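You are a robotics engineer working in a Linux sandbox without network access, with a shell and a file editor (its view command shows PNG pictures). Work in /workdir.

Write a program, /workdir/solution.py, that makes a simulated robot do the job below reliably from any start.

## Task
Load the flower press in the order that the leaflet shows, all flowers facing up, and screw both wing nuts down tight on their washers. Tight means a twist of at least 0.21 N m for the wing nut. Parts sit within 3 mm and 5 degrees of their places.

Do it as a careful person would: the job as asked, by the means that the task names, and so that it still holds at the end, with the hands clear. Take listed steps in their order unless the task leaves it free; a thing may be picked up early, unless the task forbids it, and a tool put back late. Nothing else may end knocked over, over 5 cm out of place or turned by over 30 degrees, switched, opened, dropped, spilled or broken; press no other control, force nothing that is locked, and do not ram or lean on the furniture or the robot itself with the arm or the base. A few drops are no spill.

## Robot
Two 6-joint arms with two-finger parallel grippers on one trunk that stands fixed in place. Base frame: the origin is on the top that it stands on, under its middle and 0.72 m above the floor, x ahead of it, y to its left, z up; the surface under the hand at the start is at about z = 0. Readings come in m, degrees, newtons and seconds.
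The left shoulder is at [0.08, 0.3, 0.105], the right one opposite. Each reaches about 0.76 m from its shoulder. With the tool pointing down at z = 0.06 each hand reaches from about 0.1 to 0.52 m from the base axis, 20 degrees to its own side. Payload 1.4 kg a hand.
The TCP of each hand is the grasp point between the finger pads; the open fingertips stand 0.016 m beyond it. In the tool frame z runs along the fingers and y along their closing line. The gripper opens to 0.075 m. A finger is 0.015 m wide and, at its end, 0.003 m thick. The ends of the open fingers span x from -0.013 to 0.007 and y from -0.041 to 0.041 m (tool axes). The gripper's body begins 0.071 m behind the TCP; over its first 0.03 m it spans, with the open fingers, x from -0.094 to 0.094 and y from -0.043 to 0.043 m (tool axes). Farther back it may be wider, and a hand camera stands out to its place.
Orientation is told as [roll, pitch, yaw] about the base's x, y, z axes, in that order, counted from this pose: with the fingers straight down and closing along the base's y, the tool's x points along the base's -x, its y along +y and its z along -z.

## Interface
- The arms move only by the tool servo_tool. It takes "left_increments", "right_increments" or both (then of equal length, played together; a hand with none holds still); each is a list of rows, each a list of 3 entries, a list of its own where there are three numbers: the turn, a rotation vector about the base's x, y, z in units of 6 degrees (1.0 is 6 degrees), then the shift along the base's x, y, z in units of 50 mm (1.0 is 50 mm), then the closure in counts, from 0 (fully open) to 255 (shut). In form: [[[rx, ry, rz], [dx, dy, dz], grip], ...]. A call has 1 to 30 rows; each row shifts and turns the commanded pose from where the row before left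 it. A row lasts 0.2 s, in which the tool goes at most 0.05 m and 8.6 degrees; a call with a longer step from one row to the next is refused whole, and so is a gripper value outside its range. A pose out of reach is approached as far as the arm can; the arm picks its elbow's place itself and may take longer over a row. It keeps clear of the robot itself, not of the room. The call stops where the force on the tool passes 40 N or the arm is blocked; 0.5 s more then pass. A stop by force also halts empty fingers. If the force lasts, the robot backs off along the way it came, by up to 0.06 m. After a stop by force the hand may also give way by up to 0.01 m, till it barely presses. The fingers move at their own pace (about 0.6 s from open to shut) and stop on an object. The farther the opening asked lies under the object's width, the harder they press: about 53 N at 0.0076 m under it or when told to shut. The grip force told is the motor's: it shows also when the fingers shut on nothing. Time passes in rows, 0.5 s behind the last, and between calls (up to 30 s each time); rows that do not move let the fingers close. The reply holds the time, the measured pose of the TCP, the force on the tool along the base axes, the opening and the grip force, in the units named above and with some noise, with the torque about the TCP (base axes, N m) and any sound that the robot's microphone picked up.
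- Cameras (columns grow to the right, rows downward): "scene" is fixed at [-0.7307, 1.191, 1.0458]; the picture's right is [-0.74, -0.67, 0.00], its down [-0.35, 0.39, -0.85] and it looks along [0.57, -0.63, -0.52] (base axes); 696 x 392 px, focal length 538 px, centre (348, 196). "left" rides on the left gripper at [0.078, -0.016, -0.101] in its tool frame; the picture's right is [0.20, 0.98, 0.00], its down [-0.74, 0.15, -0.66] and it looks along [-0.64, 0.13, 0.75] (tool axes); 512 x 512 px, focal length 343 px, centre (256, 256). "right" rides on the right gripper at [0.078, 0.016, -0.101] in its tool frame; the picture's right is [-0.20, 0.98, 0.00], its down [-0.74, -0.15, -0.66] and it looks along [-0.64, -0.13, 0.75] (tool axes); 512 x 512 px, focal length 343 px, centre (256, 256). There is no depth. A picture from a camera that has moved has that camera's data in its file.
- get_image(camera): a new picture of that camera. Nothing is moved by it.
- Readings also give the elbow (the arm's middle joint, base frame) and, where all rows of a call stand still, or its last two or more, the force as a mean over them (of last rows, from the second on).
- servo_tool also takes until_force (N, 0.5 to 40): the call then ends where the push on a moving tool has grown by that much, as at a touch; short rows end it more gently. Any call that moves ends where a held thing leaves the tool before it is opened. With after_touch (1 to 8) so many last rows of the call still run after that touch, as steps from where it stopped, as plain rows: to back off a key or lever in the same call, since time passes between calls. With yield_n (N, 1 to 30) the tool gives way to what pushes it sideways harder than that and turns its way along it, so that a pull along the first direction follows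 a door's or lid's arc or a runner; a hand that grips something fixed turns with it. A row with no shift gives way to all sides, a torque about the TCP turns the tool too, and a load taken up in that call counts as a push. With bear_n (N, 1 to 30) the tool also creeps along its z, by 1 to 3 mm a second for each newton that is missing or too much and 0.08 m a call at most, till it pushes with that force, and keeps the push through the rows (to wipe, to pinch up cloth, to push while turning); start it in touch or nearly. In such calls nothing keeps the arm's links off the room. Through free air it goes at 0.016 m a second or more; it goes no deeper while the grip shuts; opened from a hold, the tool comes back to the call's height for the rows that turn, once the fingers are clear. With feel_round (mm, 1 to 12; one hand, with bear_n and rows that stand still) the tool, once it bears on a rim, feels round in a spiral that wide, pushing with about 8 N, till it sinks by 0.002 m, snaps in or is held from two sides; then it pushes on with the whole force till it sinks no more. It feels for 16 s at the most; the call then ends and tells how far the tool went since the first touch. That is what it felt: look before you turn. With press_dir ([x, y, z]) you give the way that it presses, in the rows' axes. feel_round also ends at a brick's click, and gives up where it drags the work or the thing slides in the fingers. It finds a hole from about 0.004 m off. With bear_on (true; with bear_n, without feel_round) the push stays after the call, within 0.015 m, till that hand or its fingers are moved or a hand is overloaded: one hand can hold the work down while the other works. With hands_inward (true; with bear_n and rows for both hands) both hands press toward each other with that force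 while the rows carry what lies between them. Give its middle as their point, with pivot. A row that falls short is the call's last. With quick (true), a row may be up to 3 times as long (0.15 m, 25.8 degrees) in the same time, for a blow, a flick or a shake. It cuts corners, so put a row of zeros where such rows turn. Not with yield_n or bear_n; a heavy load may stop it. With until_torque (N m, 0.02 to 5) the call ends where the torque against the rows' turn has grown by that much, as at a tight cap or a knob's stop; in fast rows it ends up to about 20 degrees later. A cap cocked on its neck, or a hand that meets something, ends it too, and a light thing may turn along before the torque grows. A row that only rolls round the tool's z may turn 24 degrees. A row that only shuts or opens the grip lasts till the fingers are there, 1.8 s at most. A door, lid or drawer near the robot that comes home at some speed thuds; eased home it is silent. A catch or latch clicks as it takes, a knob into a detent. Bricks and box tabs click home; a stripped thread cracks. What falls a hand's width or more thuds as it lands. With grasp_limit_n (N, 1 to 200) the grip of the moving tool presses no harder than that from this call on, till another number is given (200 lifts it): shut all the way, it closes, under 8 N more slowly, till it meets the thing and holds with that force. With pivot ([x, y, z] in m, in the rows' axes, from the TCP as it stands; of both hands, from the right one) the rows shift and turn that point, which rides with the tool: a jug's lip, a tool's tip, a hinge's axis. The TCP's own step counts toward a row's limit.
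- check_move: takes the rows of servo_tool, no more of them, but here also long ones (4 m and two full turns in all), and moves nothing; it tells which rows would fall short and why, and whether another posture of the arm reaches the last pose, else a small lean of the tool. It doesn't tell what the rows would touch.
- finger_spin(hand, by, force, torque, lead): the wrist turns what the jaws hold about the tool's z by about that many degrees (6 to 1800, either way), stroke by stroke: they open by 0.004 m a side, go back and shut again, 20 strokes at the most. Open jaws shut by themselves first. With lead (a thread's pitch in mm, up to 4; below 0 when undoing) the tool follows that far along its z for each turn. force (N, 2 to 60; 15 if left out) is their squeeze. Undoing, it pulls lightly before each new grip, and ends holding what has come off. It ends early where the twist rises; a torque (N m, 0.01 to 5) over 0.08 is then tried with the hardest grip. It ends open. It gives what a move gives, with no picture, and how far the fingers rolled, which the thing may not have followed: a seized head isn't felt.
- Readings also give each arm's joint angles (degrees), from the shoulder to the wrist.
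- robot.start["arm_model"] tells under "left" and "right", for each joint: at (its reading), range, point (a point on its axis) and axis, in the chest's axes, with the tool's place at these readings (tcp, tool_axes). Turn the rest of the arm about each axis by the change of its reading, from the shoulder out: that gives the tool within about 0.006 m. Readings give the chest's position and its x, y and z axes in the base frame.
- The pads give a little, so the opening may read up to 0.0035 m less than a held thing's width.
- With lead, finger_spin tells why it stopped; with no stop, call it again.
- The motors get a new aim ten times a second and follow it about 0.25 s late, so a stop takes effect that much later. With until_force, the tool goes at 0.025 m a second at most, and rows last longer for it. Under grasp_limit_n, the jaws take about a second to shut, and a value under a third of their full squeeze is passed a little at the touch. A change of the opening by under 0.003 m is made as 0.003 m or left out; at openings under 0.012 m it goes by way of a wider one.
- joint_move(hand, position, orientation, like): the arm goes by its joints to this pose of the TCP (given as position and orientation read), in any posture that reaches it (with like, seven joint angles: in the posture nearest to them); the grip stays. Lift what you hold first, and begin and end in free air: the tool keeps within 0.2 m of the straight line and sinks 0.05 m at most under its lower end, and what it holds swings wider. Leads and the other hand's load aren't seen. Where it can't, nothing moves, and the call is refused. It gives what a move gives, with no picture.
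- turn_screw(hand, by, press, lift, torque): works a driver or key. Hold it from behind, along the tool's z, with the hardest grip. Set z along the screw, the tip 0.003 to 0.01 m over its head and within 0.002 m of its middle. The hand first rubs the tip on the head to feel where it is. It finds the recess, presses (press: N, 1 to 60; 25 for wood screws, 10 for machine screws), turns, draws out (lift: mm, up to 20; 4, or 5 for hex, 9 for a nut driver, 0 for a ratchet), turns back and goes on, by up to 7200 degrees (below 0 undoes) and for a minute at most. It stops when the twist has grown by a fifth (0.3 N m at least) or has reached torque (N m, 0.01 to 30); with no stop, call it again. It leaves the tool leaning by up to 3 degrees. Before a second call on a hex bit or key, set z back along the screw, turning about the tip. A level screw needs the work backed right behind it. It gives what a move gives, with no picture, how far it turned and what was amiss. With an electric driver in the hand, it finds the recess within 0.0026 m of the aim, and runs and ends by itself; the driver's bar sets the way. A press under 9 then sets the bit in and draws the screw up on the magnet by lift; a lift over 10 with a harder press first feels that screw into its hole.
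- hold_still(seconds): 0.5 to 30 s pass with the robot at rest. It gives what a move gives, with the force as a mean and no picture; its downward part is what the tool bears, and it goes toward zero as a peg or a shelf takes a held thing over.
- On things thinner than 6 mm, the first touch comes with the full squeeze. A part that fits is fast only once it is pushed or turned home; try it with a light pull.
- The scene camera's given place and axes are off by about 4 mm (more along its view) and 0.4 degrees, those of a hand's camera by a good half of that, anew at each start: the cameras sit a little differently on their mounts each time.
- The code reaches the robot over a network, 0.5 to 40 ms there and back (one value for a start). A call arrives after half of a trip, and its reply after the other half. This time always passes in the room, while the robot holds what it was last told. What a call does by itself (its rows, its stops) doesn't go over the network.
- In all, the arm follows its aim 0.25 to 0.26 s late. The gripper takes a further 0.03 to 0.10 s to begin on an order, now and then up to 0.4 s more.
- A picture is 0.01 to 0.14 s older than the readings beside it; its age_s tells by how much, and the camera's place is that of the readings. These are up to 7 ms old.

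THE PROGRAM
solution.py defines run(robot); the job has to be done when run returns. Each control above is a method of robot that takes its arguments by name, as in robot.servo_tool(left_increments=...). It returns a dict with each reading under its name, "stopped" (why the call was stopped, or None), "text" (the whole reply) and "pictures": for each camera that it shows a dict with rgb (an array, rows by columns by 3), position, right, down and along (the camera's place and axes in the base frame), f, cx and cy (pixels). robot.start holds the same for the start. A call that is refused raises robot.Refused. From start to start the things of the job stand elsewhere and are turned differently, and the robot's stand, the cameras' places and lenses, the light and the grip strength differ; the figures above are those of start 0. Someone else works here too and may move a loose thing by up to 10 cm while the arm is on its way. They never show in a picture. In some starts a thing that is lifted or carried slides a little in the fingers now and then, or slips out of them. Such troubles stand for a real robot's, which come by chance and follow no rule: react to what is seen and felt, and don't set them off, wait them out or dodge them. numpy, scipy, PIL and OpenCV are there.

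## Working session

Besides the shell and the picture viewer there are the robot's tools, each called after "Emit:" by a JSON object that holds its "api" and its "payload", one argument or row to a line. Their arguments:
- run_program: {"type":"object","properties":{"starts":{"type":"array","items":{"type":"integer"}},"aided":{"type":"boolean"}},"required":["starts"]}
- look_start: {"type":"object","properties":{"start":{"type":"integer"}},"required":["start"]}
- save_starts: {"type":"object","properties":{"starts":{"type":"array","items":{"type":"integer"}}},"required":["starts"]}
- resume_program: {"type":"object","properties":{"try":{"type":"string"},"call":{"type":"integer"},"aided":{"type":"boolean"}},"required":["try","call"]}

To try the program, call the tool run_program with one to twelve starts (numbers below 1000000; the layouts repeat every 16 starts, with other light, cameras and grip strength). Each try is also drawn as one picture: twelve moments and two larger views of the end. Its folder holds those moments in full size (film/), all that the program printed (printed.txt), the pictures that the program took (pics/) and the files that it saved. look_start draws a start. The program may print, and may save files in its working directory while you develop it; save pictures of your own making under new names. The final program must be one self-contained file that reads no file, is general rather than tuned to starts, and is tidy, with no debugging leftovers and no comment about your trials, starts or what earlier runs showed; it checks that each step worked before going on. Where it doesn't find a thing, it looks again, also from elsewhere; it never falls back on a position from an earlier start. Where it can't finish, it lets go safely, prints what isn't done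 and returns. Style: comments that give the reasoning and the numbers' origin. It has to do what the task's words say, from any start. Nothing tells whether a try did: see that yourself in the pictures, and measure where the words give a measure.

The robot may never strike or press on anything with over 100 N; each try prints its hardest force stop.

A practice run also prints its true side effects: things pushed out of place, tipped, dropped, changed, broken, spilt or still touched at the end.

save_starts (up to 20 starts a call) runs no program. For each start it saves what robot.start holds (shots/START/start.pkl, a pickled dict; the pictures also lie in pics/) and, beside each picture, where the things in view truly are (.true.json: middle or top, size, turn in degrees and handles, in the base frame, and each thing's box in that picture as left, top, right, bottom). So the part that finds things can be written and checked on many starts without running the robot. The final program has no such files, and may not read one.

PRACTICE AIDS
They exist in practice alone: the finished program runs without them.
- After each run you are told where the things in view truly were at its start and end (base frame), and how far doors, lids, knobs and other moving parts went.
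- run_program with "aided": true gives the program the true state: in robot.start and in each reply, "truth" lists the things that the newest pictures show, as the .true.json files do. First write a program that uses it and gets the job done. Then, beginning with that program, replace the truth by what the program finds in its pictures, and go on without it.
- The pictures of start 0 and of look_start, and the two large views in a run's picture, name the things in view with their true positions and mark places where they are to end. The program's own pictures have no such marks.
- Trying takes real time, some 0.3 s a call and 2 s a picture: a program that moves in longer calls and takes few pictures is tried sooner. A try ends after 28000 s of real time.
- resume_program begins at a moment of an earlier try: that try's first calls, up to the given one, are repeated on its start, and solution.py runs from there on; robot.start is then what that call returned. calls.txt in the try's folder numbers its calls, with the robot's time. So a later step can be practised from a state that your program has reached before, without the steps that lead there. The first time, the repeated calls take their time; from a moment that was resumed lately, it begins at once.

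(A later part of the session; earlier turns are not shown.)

View /tmp/a.png

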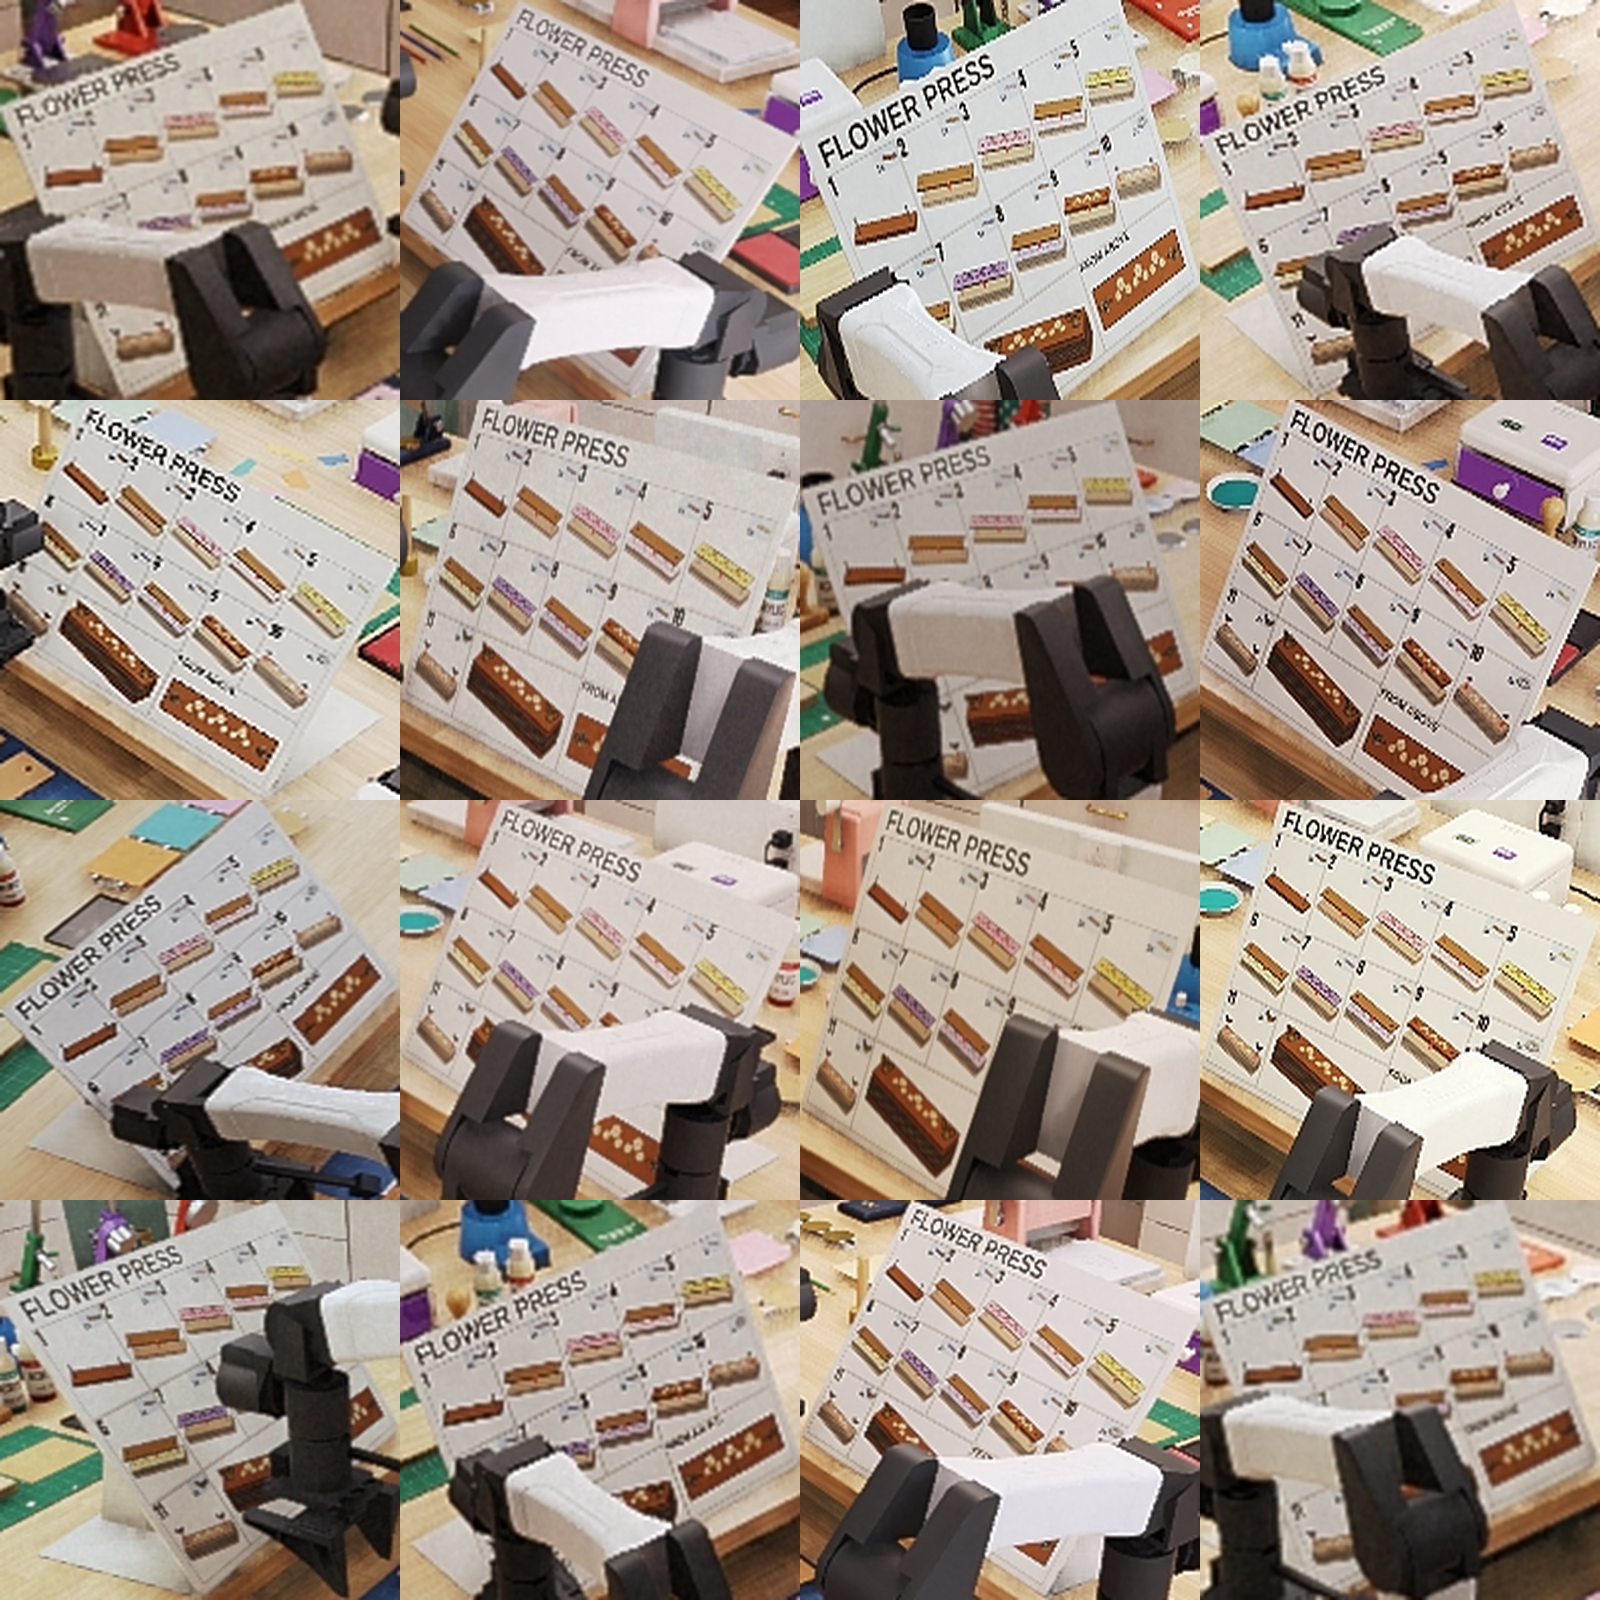

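```bash
mkdir -p /workdir/dev; cd /workdir; cat > solution.py <<'EOF'
import numpy as np, pickle, time
from scipy.spatial.transform import Rotation as Rot
R0=np.diag([-1.,1,-1])
def pose(r,h):
    return np.array(r[h+'_position']), Rot.from_euler('xyz',r[h+'_orientation'],degrees=True).as_matrix()@R0
def run(robot):
    log=[]
    st={'r':robot.start}
    cmd={h:pose(robot.start,h) for h in ('left','right')}
    def go(h,p,e,grip=0):
        R=Rot.from_euler('xyz',e,degrees=True).as_matrix()@R0
        p0,Ra=cmd[h]
        rv=Rot.from_matrix(R@Ra.T).as_rotvec(degrees=True); d=np.array(p)-p0
        n=int(max(1,np.ceil(np.linalg.norm(rv)/7),np.ceil(np.linalg.norm(d)/0.03)))
        rows=[[list(rv/n/6),list(d/n/0.05),grip]]*n
        t=time.time()
        r=robot.servo_tool(**{h+'_increments':rows})
        cmd[h]=(np.array(p),R)
        print(h,p,e,'->',r[h+'_position'],r[h+'_orientation'],r[h+'_force'],r['stopped'],list(r.get('pictures',{})),r['time_s'],round(time.time()-t,2))
        st['r']=r
        return r
    def pic(h):
        t=time.time()
        r=robot.get_image(camera=h)
        print('pic',list(r), r.get('time_s'),round(time.time()-t,2))
        log.append((h,r,st['r']))
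        return r
    print([k for k in dir(robot) if not k.startswith('_')])
    r=go('left',[0.275,0.2,0.14],[0,0,0]); print(r['text'])
    r=pic('left'); print(r['text'])
    for i in range(3): go('left',[0.275,0.2,0.14],[0,0,0])
    go('left',[0.22,0.2,0.14],[0,0,0]); pic('left')
    go('left',[0.275,0.09,0.14],[0,0,-90]); pic('left')
    go('left',[0.275,0.08,0.09],[0,0,-90]); pic('left')
    go('left',[0.20,0.05,0.09],[0,0,-90]); pic('left')
    go('left',[0.187,0.066,0.05],[0,0,-90]); pic('left')
    go('left',[0.187,0.066,0.05],[0,0,-45]); pic('left')
    go('left',[0.187,0.05,0.05],[0,0,0]); pic('left')
    go('left',[0.19,0.0,0.05],[0,0,-45]); pic('left')
    go('left',[0.19,0.1,0.15],[0,0,-90]); pic('left')
    go('left',[0.12,0.1,0.15],[0,0,-90]); pic('left'); pic('scene')
    go('right',[0.22,-0.18,0.14],[0,0,0]); pic('right')
    go('right',[0.26,-0.18,0.06],[0,0,0]); pic('right')
    print(robot.check_move(left_increments=[[[0,0,0],[-1,-1,-2],0]])['text'])
    pickle.dump(log,open('log.pkl','wb'))
EOF
```

```text
(no output)
```

Emit:
{"api": "run_program", "payload": {
  "starts": [2],
  "aided": true
}}

```text
start 2: the program ran to its end; ended at 23 s after 31 calls; force stops 0; side effects: none; picture: runs/003_start2/film.png
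truly, at the start (base frame, m): corrugated card pad middle [0.275, 0.195, 0.017], turned 0.0 degrees; flower blotter middle [0.275, -0.177, 0.016], turned 0.0 degrees; corrugated card pad middle [0.275, 0.277, 0.017], turned 0.0 degrees; flower blotter middle [0.275, -0.259, 0.016], turned 0.0 degrees; corrugated card pad middle [0.275, 0.359, 0.017], turned 0.0 degrees; flower blotter middle [0.275, -0.095, 0.016], turned 0.0 degrees; corrugated card pad middle [0.275, 0.441, 0.017], turned 0.0 degrees; flower press lid middle [0.275, -0.34, 0.02], turned 0.0 degrees; washer middle [0.19, 0.025, 0.017], turned -90.0 degrees; washer middle [0.19, -0.025, 0.017], turned -90.0 degrees; wing nut middle [0.187, 0.066, 0.011], turned -117.0 degrees; wing nut middle [0.08, 0.009, 0.005], turned -26.0 degrees; flower press base middle [0.275, 0.05, 0.033], turned -90.0 degrees; project board middle [0.275, 0.05, 0.008], turned -90.0 degrees; leaflet middle [0.528, 0.05, 0.273], turned -83.0 degrees; filled resin mould middle [0.7, 0.33, 0.146], turned 90.0 degrees
truly, at the end (base frame, m): corrugated card pad middle [0.275, 0.195, 0.017], turned 0.0 degrees; flower blotter middle [0.275, -0.177, 0.016], turned 0.0 degrees; corrugated card pad middle [0.275, 0.277, 0.017], turned 0.0 degrees; flower blotter middle [0.275, -0.259, 0.016], turned 0.0 degrees; corrugated card pad middle [0.275, 0.359, 0.017], turned 0.0 degrees; flower blotter middle [0.275, -0.095, 0.016], turned 0.0 degrees; corrugated card pad middle [0.275, 0.441, 0.017], turned 0.0 degrees; flower press lid middle [0.275, -0.34, 0.02], turned 0.0 degrees; washer middle [0.19, 0.025, 0.017], turned -90.0 degrees; washer middle [0.19, -0.025, 0.017], turned -90.0 degrees; wing nut middle [0.187, 0.066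, 0.011], turned -117.0 degrees; wing nut middle [0.08, 0.009, 0.005], turned -26.0 degrees; flower press base middle [0.275, 0.05, 0.033], turned -90.0 degrees; project board middle [0.275, 0.05, 0.008], turned -90.0 degrees; leaflet middle [0.528, 0.05, 0.273], turned -83.0 degrees; leaflet middle [0.037, -0.403, -0.187], turned -90.0 degrees
, -1.0] None [] 3.6 0.53
left [0.22, 0.2, 0.14] [0, 0, 0] -> [0.2215, 0.1999, 0.139] [-0.3, 0.0, -0.8] [3.5, -0.2, 1.8] None [] 4.5 0.69
pic ['stopped', 'text', 'taken', 'truth', 'pictures'] None 0.42
left [0.275, 0.09, 0.14] [0, 0, -90] -> [0.2749, 0.0879, 0.141] [0.0, -0.6, -88.4] [-3.6, 5.3, -3.5] None [] 7.7 2.23
pic ['stopped', 'text', 'taken', 'truth', 'pictures'] None 0.55
left [0.275, 0.08, 0.09] [0, 0, -90] -> [0.2722, 0.0844, 0.0917] [-1.0, 0.6, -90.1] [0.2, 1.5, 1.5] None [] 8.7 0.71
pic ['stopped', 'text', 'taken', 'truth', 'pictures'] None 0.38
left [0.2, 0.05, 0.09] [0, 0, -90] -> [0.1995, 0.0489, 0.0903] [-0.6, 0.3, -91.1] [3.8, -5.3, 1.0] None [] 9.9 0.85
pic ['stopped', 'text', 'taken', 'truth', 'pictures'] None 0.37
left [0.187, 0.066, 0.05] [0, 0, -90] -> [0.1841, 0.0688, 0.0518] [-1.0, 1.2, -90.3] [3.6, -5.4, -0.6] None [] 10.9 0.72
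pic ['stopped', 'text', 'taken', 'truth', 'pictures'] None 0.38
left [0.187, 0.066, 0.05] [0, 0, -45] -> [0.186, 0.0661, 0.0495] [-0.2, 0.2, -46.6] [1.7, -3.0, 0.6] None [] 12.8 1.4
pic ['stopped', 'text', 'taken', 'truth', 'pictures'] None 0.53
left [0.187, 0.05, 0.05] [0, 0, 0] -> [0.1873, 0.0511, 0.0498] [0.0, 0.3, -1.6] [1.5, -2.8, -0.3] None [] 14.8 1.41
pic ['stopped', 'text', 'taken', 'truth', 'pictures'] None 0.42
left [0.19, 0.0, 0.05] [0, 0, -45] -> [0.1898, -0.004, 0.0504] [-0.5, -0.3, -43.4] [-3.1, 6.9, -1.8] None [] 16.8 1.52
pic ['stopped', 'text', 'taken', 'truth', 'pictures'] None 0.44
left [0.19, 0.1, 0.15] [0, 0, -90] -> [0.1885, 0.0974, 0.1477] [0.1, -0.5, -88.3] [1.8, -4.7, 2.0] None [] 18.8 1.44
pic ['stopped', 'text', 'taken', 'truth', 'pictures'] None 0.53
left [0.12, 0.1, 0.15] [0, 0, -90] -> [0.1203, 0.0984, 0.1488] [-0.2, -0.2, -91.2] [2.2, -4.5, 2.5] None [] 20.0 0.84
pic ['stopped', 'text', 'taken', 'truth', 'pictures'] None 0.38
pic ['stopped', 'text', 'taken', 'truth', 'pictures'] None 0.35
right [0.22, -0.18, 0.14] [0, 0, 0] -> [0.222, -0.1786, 0.1412] [0.6, 0.0, 1.4] [4.1, 2.1, 3.1] None [] 21.6 1.05
pic ['stopped', 'text', 'taken', 'truth', 'pictures'] None 0.41
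right [0.26, -0.18, 0.06] [0, 0, 0] -> [0.2527, -0.1804, 0.062] [-0.1, 1.2, -0.9] [0.1, 1.2, 1.8] None [] 22.8 0.87
pic ['stopped', 'text', 'taken', 'truth', 'pictures'] None 0.37
left hand would fall short: row 1 (row 1: the arm would meet the robot's body; short by 0.022 m and 0.0 degrees; no clear posture reaches the last pose from here; it does with the tool turned by [0.0, 30.0, 0.0] degrees about the base axes)
```

```bash
cd /workdir/runs/003_start2; ls . pics film; head -c 2500 printed.txt; cat calls.txt | head -8; python3 -c "
from PIL import Image
import glob
f=sorted(glob.glob('pics/*_left.png'))[1:]
print(f)
im=Image.new('RGB',(512*3,512*3))
for i,x in enumerate(f[2:11]): im.paste(Image.open(x),(512*(i%3),512*(i//3)))
im.save('/tmp/a.png')
"
```

```text
.:
calls.txt
film
film.png
log.pkl
pics
printed.txt
solution.py

film:
00_0s.png
01_0s.png
02_8s.png
03_8s.png
04_13s.png
05_13s.png
06_19s.png
07_19s.png
08_20s.png
09_20s.png
10_23s.png
11_23s.png

pics:
000_left.json
000_left.png
000_right.json
000_right.png
000_scene.json
000_scene.png
002_left.json
002_left.png
007_left.json
007_left.png
010_left.json
010_left.png
012_left.json
012_left.png
014_left.json
014_left.png
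016_left.json
016_left.png
019_left.json
019_left.png
021_left.json
021_left.png
023_left.json
023_left.png
026_left.json
026_left.png
028_left.json
028_left.png
029_scene.json
029_scene.png
031_right.json
031_right.png
033_right.json
033_right.png
['Refused', 'start']
left [0.275, 0.2, 0.14] [0, 0, 0] -> [0.2756, 0.2005, 0.1388] [-0.6, 0.0, -1.2] [4.0, -0.5, -0.1] None [] 1.4 1.02
time_s: 1.4
left_position: [0.2756, 0.2005, 0.1388]
left_orientation: [-0.6, 0.0, -1.2]
left_force: [4.0, -0.5, -0.1]
left_wrist_torque: [-0.07, -0.05, -0.07]
left_gripper_width: 0.075
left_finger_force: 0.1
left_joint angles: [20.8, 1.2, 0.0, 100.2, 78.3, 89.5, 19.6]
left_elbow: [0.084, 0.291, 0.369]
right_position: [0.3084, -0.2962, 0.1302]
right_orientation: [0.6, -0.4, -0.5]
right_force: [0.4, -0.4, -0.3]
right_wrist_torque: [0.01, 0.02, 0.0]
right_gripper_width: 0.075
right_finger_force: 0.0
right_joint angles: [0.3, 4.0, 0.0, 99.2, 76.4, 89.4, 0.8]
right_elbow: [0.099, -0.3, 0.3679]
left joints allow a turn about the tool's z of: [150.0, -100.0]
chest position: [0.0, -0.0001, 0.1049]
chest axes: [[1.0, 0.0, 0.0], [0.0, 1.0, 0.0], [0.0, 0.0, 1.0]]
pic ['stopped', 'text', 'taken', 'truth', 'pictures'] None 0.42
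taken
left [0.275, 0.2, 0.14] [0, 0, 0] -> [0.2753, 0.2002, 0.1389] [-0.4, 0.0, -0.4] [3.3, -0.2, -0.8] None [] 2.1 0.53
left [0.275, 0.2, 0.14] [0, 0, 0] -> [0.2753, 0.2002, 0.1389] [-0.4, 0.0, -0.4] [3.1, -0.7, -0.2] None [] 2.9 0.54
left [0.275, 0.2, 0.14] [0, 0, 0] -> [0.2753, 0.2002, 0.1389] [-0.4, 0.0, -0.4] [2.9, -1.3, -1.0] None [] 3.6 0.53
left [0.22, 0.2, 0.14] [0, 0, 0] -> [0.2215, 0.1999, 0.139] [-0.3, 0.0, -0.8] [3.5, -0.2, 1.8] None [] 4.5 0.69
pic ['stopped', 'text', 'taken', 'truth', 'pictures'] None 0.42
left [0.275, 0.09, 0.14] [0, 0, -90] -> [0.2749, 0.0879, 0.141] [0.0, -0.6, -88.4] [-3.6, 5.3, -3.5] None [] 7.7 2.23
pic ['stopped', 'text', 'taken', 'truth', 'pictures'] None 0.55
left [0.275, 0.08, 0.09] [0, 0, -90] -> [0.2722, 0.0844, 0.0917] [-1.0, 0.6, -90.1] [0.2, 1.5, 1.5] None [] 8.7 0.71
pic ['stopped', 'text', 'taken', 'truth', 'pictures'] None 0.38
left [0.2, 0.05, 0.09] [0, 0, -90] -> [0.1995, 0.0489, 0.0903] [-0.6, 0.3, -91.1] [3.8, -5.3, 1.0] None [] 9.9 0.85
pic ['stopped', 'text', 'taken', 'truth', 'pictures'] None 0.37
left [0.187, 0.066, 0.05] [0, 0, -90] -> [0.1841, 0.0688, 0.0518] [-1.0, 1.2, -90.3] [3.6, -5.4, -0.6] None [] 10.9 0.72
pic ['stopped', 'text', 'taken', 'truth', 'pictures'] None 0.38
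left [0.187, 0.066, 0.05] [0, 0, -45] -> [0.186, 0.0661, 0.0495] [-0.2, 0.2, -46.6] [1.7, -3.0, 0.6] None [] 12.8 1.4
pic ['stopped', 'text', 'taken', 'truth', 'pictures'] None 0.53
left [0.187, 0.05, 0.05] [0, 0, 0] -> [0.1873, 0.0511, 0.0498] [0.0, 0.3, -1.6] [1.5, -2.8, -0.3] No1 1.4 s servo_tool
2 1.4 s get_image
3 2.1 s servo_tool
4 2.9 s servo_tool
5 3.6 s servo_tool
6 4.5 s servo_tool
7 4.6 s get_image
8 7.7 s servo_tool
['pics/002_left.png', 'pics/007_left.png', 'pics/010_left.png', 'pics/012_left.png', 'pics/014_left.png', 'pics/016_left.png', 'pics/019_left.png', 'pics/021_left.png', 'pics/023_left.png', 'pics/026_left.png', 'pics/028_left.png']
```

View /tmp/a.png

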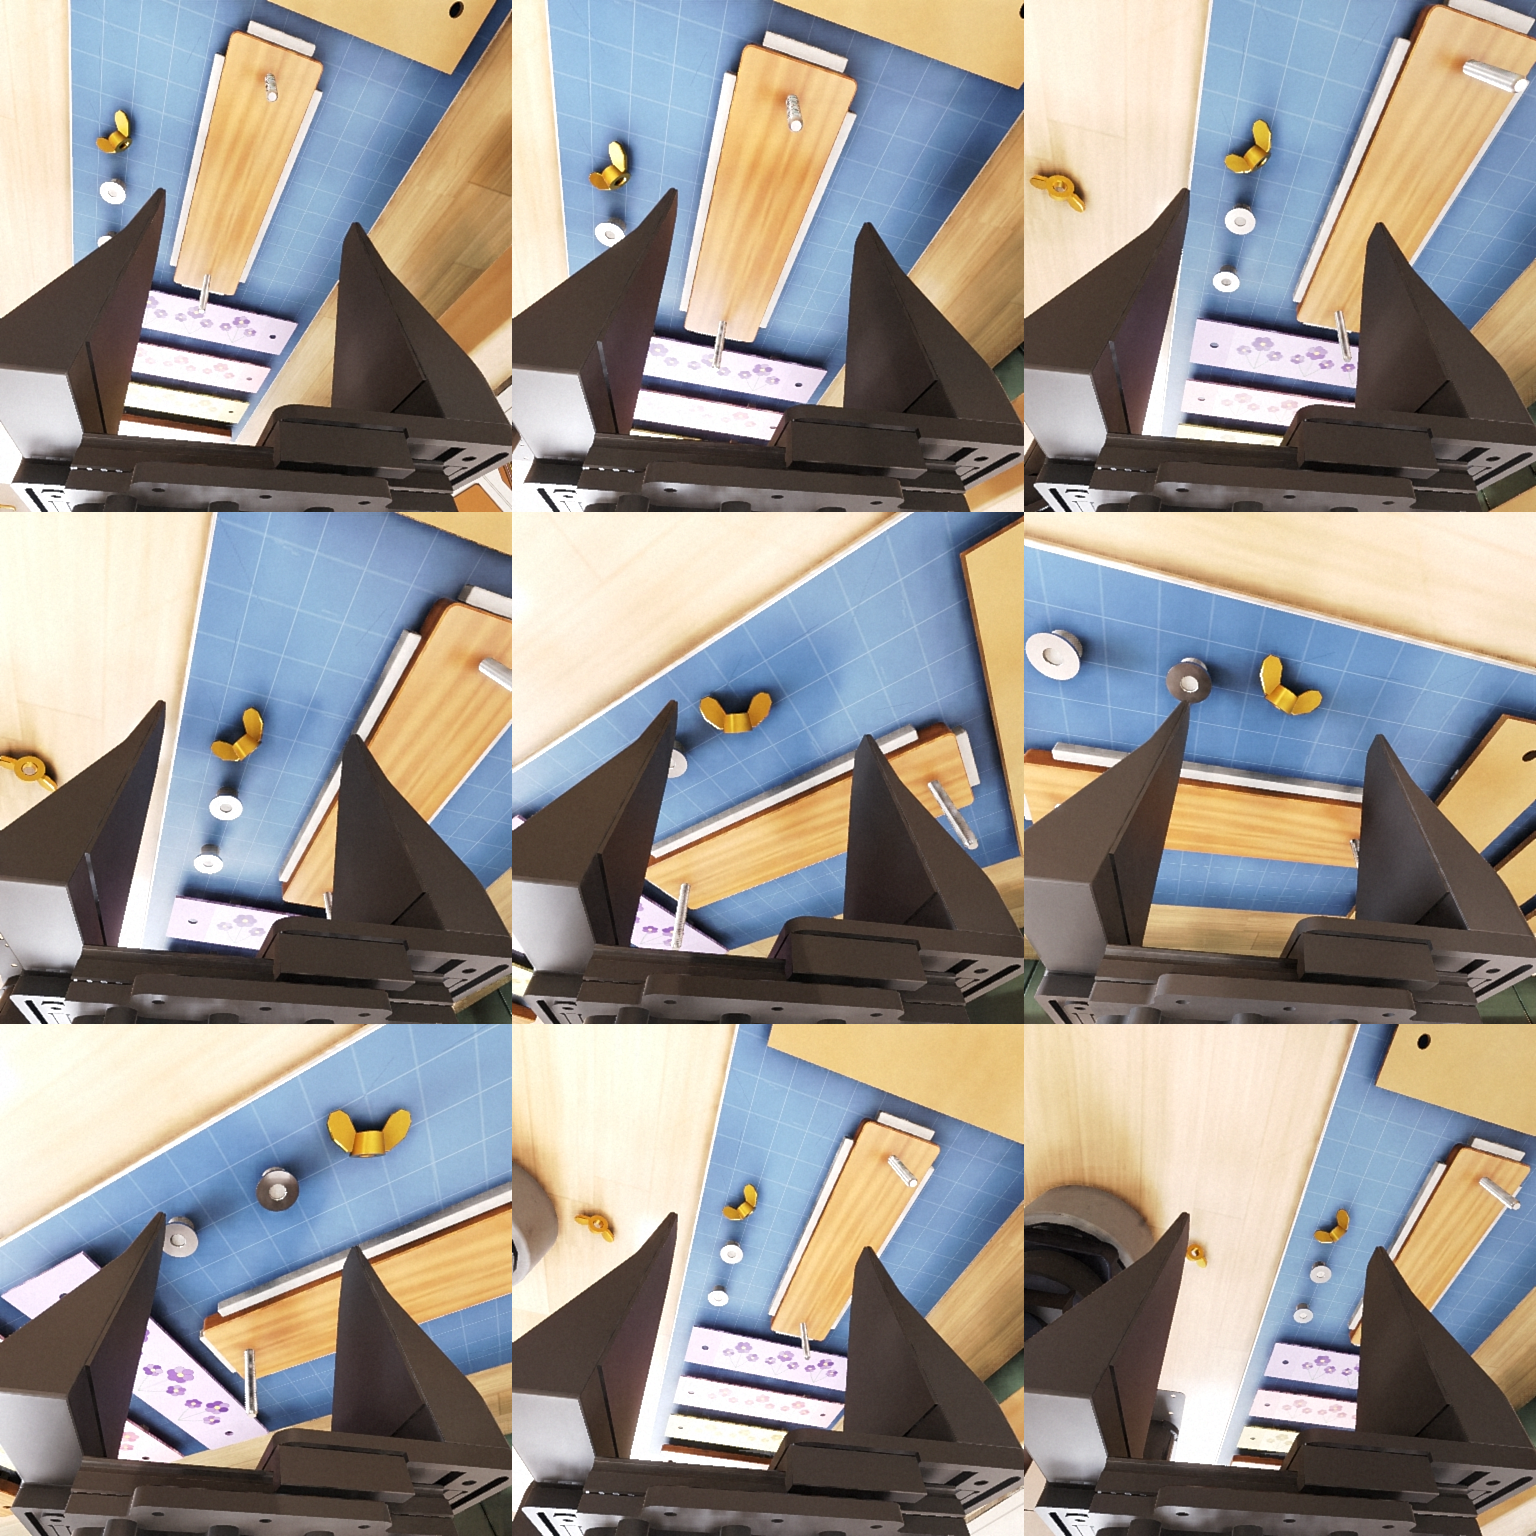

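```bash
cd /workdir/runs/003_start2; python3 -c "
from PIL import Image
im=Image.new('RGB',(1500,1000))
L=[('019',(175,150,275,250)),('021',(215,125,315,225)),('023',(320,60,420,160)),('016',(0,210,100,310)),('012',(230,60,330,160)),('023',(230,120,330,220))]
for i,(n,b) in enumerate(L): im.paste(Image.open(f'pics/{n}_left.png').crop(b).resize((500,500),Image.BICUBIC),(500*(i%3),500*(i//3)))
im.save('/tmp/a.png')
im=Image.new('RGB',(1536,1024))
for i,n in enumerate(['002_left','007_left','031_right','033_right']): im.paste(Image.open(f'pics/{n}.png'),(512*(i%3),512*(i//3)))
im.paste(Image.open('pics/029_scene.png'),(512,512))
im.save('/tmp/b.png')
import pickle
l=pickle.load(open('log.pkl','rb'))
print(l[6][1]['truth'])
print(l[6][1]['taken'])
"
```

```text
[{'name': 'corrugated card pad', 'centre': [0.275, 0.195, 0.017], 'size': [0.2, 0.054, 0.004], 'yaw': 0.0, 'tilt': 0, 'foot_top_z': [0.015, 0.019]}, {'name': 'flower blotter', 'centre': [0.275, -0.177, 0.016], 'size': [0.2, 0.054, 0.002], 'yaw': 0.0, 'tilt': 0, 'foot_top_z': [0.015, 0.017]}, {'name': 'corrugated card pad', 'centre': [0.275, 0.277, 0.017], 'size': [0.2, 0.054, 0.004], 'yaw': 0.0, 'tilt': 0, 'foot_top_z': [0.015, 0.019]}, {'name': 'flower blotter', 'centre': [0.275, -0.259, 0.016], 'size': [0.2, 0.054, 0.002], 'yaw': 0.0, 'tilt': 0, 'foot_top_z': [0.015, 0.017]}, {'name': 'corrugated card pad', 'centre': [0.275, 0.359, 0.017], 'size': [0.2, 0.054, 0.004], 'yaw': 0.0, 'tilt': 0, 'foot_top_z': [0.015, 0.019]}, {'name': 'flower blotter', 'centre': [0.275, -0.095, 0.016], 'size': [0.2, 0.054, 0.002], 'yaw': 0.0, 'tilt': 0, 'foot_top_z': [0.015, 0.017]}, {'name': 'corrugated card pad', 'centre': [0.275, 0.441, 0.017], 'size': [0.2, 0.054, 0.004], 'yaw': 0.0, 'tilt': 0, 'foot_top_z': [0.015, 0.019]}, {'name':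 'flower press lid', 'centre': [0.275, -0.34, 0.02], 'size': [0.2, 0.056, 0.01], 'yaw': 0.0, 'tilt': 0, 'foot_top_z': [0.015, 0.025]}, {'name': 'washer', 'centre': [0.19, 0.025, 0.017], 'size': [0.018, 0.018, 0.002], 'yaw': -90.0, 'tilt': 0, 'foot_top_z': [0.016, 0.018]}, {'name': 'washer', 'centre': [0.19, -0.025, 0.017], 'size': [0.018, 0.018, 0.002], 'yaw': -90.0, 'tilt': 0, 'foot_top_z': [0.016, 0.018]}, {'name': 'wing nut', 'centre': [0.187, 0.066, 0.011], 'size': [0.033, 0.014, 0.017], 'yaw': -117.0, 'tilt': 117, 'foot_top_z': [0.001, 0.021]}, {'name': 'wing nut', 'centre': [0.08, 0.009, 0.005], 'size': [0.033, 0.014, 0.017], 'yaw': -26.0, 'tilt': 117, 'foot_top_z': [-0.005, 0.015]}, {'name': 'flower press base', 'centre': [0.275, 0.05, 0.033], 'size': [0.2, 0.056, 0.053], 'yaw': -90.0, 'tilt': 0, 'foot_top_z': [0.006, 0.059]}, {'name': 'project board', 'centre': [0.275, 0.05, 0.008], 'size': [0.84, 0.24, 0.016], 'yaw': -90.0, 'tilt': 0, 'foot_top_z': [0.0, 0.016]}, {'name': 'leaflet', 'centre': [0.528, 0.05, 0.273], 'size': [0.42, 0.193, 0.265], 'yaw': -83.0, 'tilt': 0, 'foot_top_z': [0.14, 0.405]}, {'name': 'gift tag rack', 'centre': [0.715, -0.26, 0.147], 'size': [0.22, 0.035, 0.014], 'yaw': 90.0, 'tilt': 0, 'foot_top_z': [0.14, 0.154]}]
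```

View /tmp/a.png

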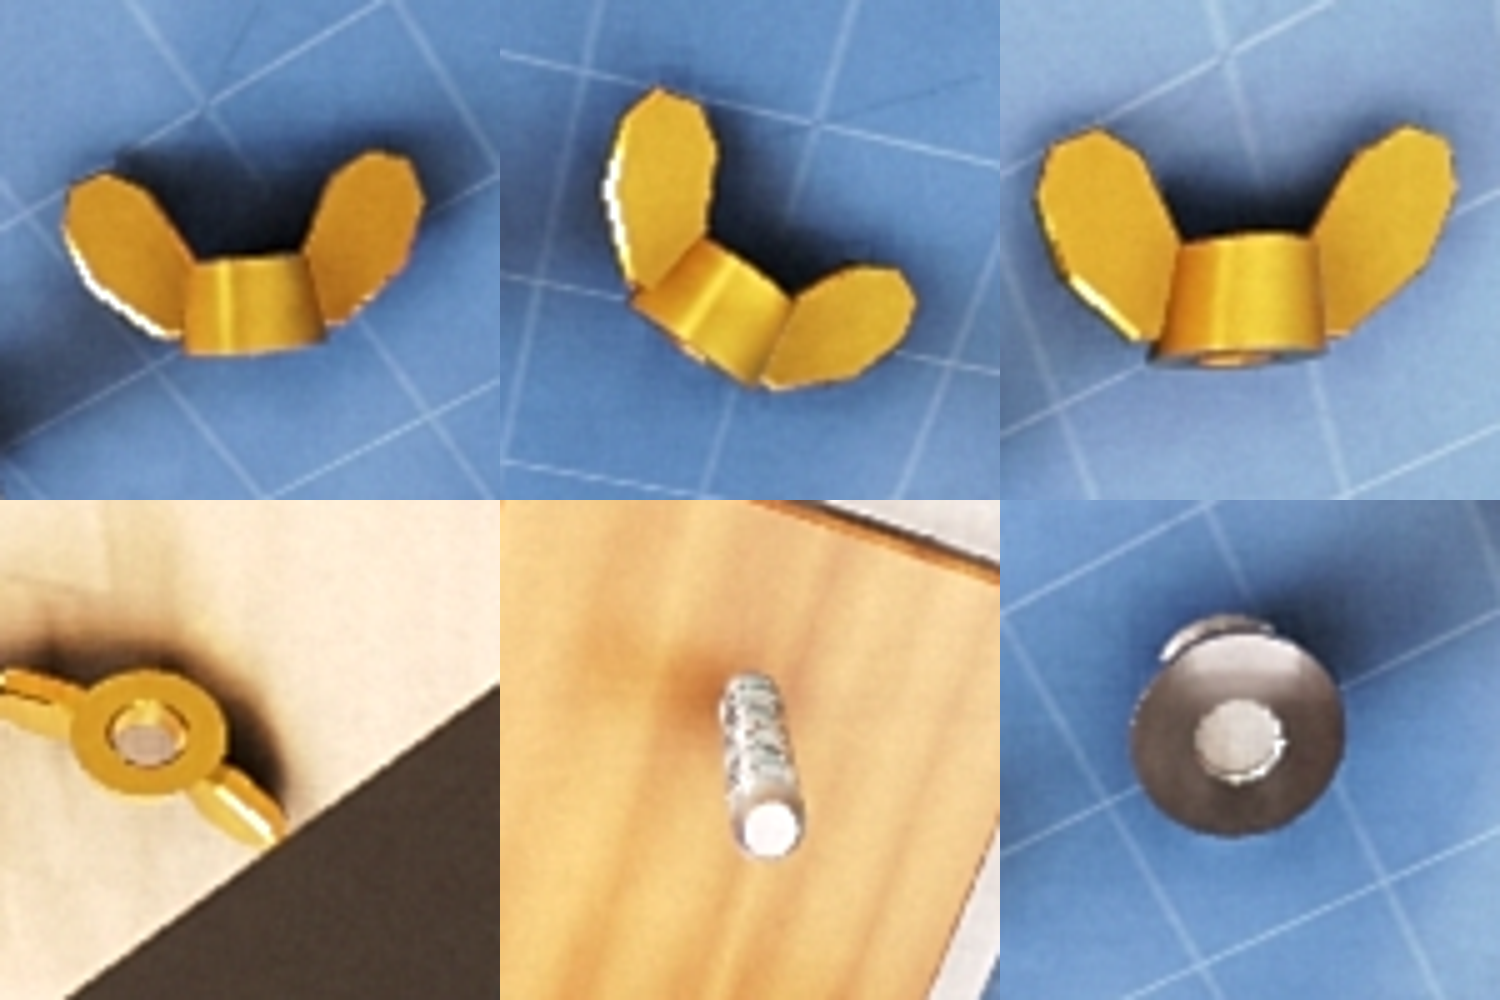

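View /tmp/b.png

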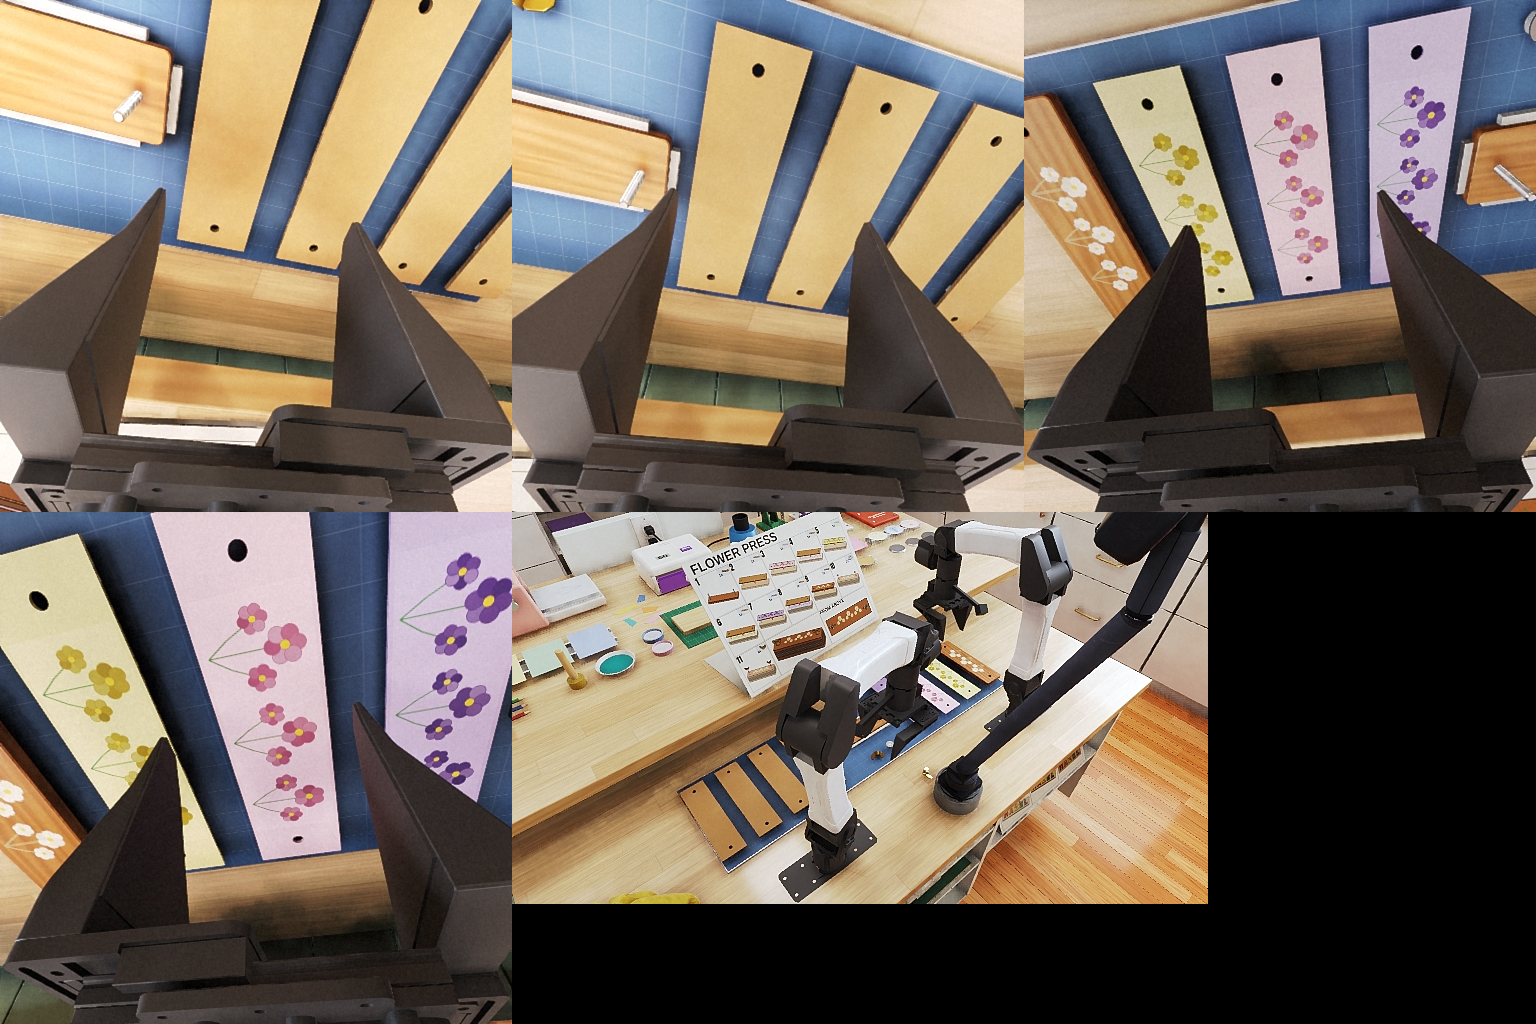

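```bash
cd /workdir; cat > solution.py <<'EOF'
import numpy as np, pickle, time
from scipy.spatial.transform import Rotation as Rot
R0=np.diag([-1.,1,-1])
def pose(r,h):
    return np.array(r[h+'_position']), Rot.from_euler('xyz',r[h+'_orientation'],degrees=True).as_matrix()@R0
def run(robot):
    log=[]
    st={'r':robot.start}
    cmd={h:pose(robot.start,h) for h in ('left','right')}
    def go(h,p,e,grip=0):
        R=Rot.from_euler('xyz',e,degrees=True).as_matrix()@R0
        p0,Ra=cmd[h]
        rv=Rot.from_matrix(R@Ra.T).as_rotvec(degrees=True); d=np.array(p)-p0
        n=int(max(1,np.ceil(np.linalg.norm(rv)/8),np.ceil(np.linalg.norm(d)/0.04)))
        rows=[[list(rv/n/6),list(d/n/0.05),grip]]*n+[[[0,0,0],[0,0,0],grip]]*2
        r=robot.servo_tool(**{h+'_increments':rows})
        cmd[h]=(np.array(p),R)
        st['r']=r
        if r['stopped']: print(h,p,e,r['stopped'])
        q=robot.get_image(camera=h)
        pc=dict(q['pictures'][h]); pc.pop('rgb')
        log.append((h,p,e,pc,{k:v for k,v in r.items() if k not in('pictures','truth')}))
        return r
    L=[([0.22,0.3,0.14],[0,0,0]),([0.22,0.38,0.10],[0,0,0]),([0.26,0.28,0.05],[0,0,0]),([0.22,0.2,0.14],[0,0,0]),([0.22,0.15,0.12],[0,0,-45]),
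       ([0.275,0.09,0.14],[0,0,-90]),([0.275,0.07,0.10],[0,0,-90]),([0.255,0.07,0.10],[0,0,-90]),([0.275,0.07,0.10],[0,0,-90]),([0.295,0.07,0.10],[0,0,-90]),([0.275,0.07,0.10],[0,0,-90]),
       ([0.275,0.09,0.10],[0,0,-90]),([0.275,0.07,0.10],[0,0,-90]),([0.275,0.05,0.10],[0,0,-90]),([0.275,0.07,0.10],[0,0,-90]),([0.275,0.07,0.085],[0,0,-90]),([0.275,0.07,0.10],[0,0,-90]),
       ([0.275,0.07,0.10],[0,0,-80]),([0.275,0.07,0.10],[0,0,-90]),([0.275,0.07,0.10],[0,0,-100]),([0.275,0.07,0.10],[0,0,-90]),
       ([0.275,0.135,0.09],[0,0,-140]),([0.275,0.135,0.09],[0,0,-90]),([0.275,0.135,0.09],[0,0,-40]),([0.275,0.135,0.09],[0,0,10]),([0.275,0.135,0.09],[0,0,50]),
       ([0.275,0.0,0.09],[0,0,30]),([0.275,-0.035,0.09],[0,0,-30]),([0.275,-0.035,0.09],[0,0,-90]),([0.275,-0.035,0.09],[0,0,-150]),
       ([0.22,0.05,0.10],[20,0,-90]),([0.22,0.05,0.10],[-20,0,-90]),([0.22,0.05,0.10],[0,20,-90]),([0.22,0.05,0.10],[0,-20,-90]),([0.19,0.025,0.05],[0,0,-60]),([0.22,-0.08,0.08],[0,0,0]),([0.22,0.15,0.14],[0,0,0]),([0.25,0.33,0.14],[0,0,0])]
    for p,e in L: go('left',p,e)
    L=[([0.22,-0.26,0.14],[0,0,0]),([0.26,-0.3,0.06],[0,0,0]),([0.26,-0.18,0.05],[0,0,0]),([0.22,-0.1,0.14],[0,0,30]),([0.275,0.0,0.14],[0,0,90]),([0.275,0.03,0.10],[0,0,90]),([0.255,0.03,0.10],[0,0,90]),([0.275,0.03,0.10],[0,0,90]),([0.295,0.03,0.10],[0,0,90]),([0.275,0.03,0.10],[0,0,90]),
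       ([0.275,-0.035,0.09],[0,0,150]),([0.275,-0.035,0.09],[0,0,90]),([0.275,-0.035,0.09],[0,0,30]),([0.275,-0.035,0.09],[0,0,-30]),([0.22,-0.05,0.10],[20,0,60]),([0.22,-0.05,0.10],[-20,0,60]),([0.22,-0.05,0.10],[0,20,60]),([0.22,-0.05,0.10],[0,-20,60])]
    for p,e in L: go('right',p,e)
    pickle.dump((log,robot.start['arm_model']),open('log.pkl','wb'))
EOF
```

```text
(no output)
```

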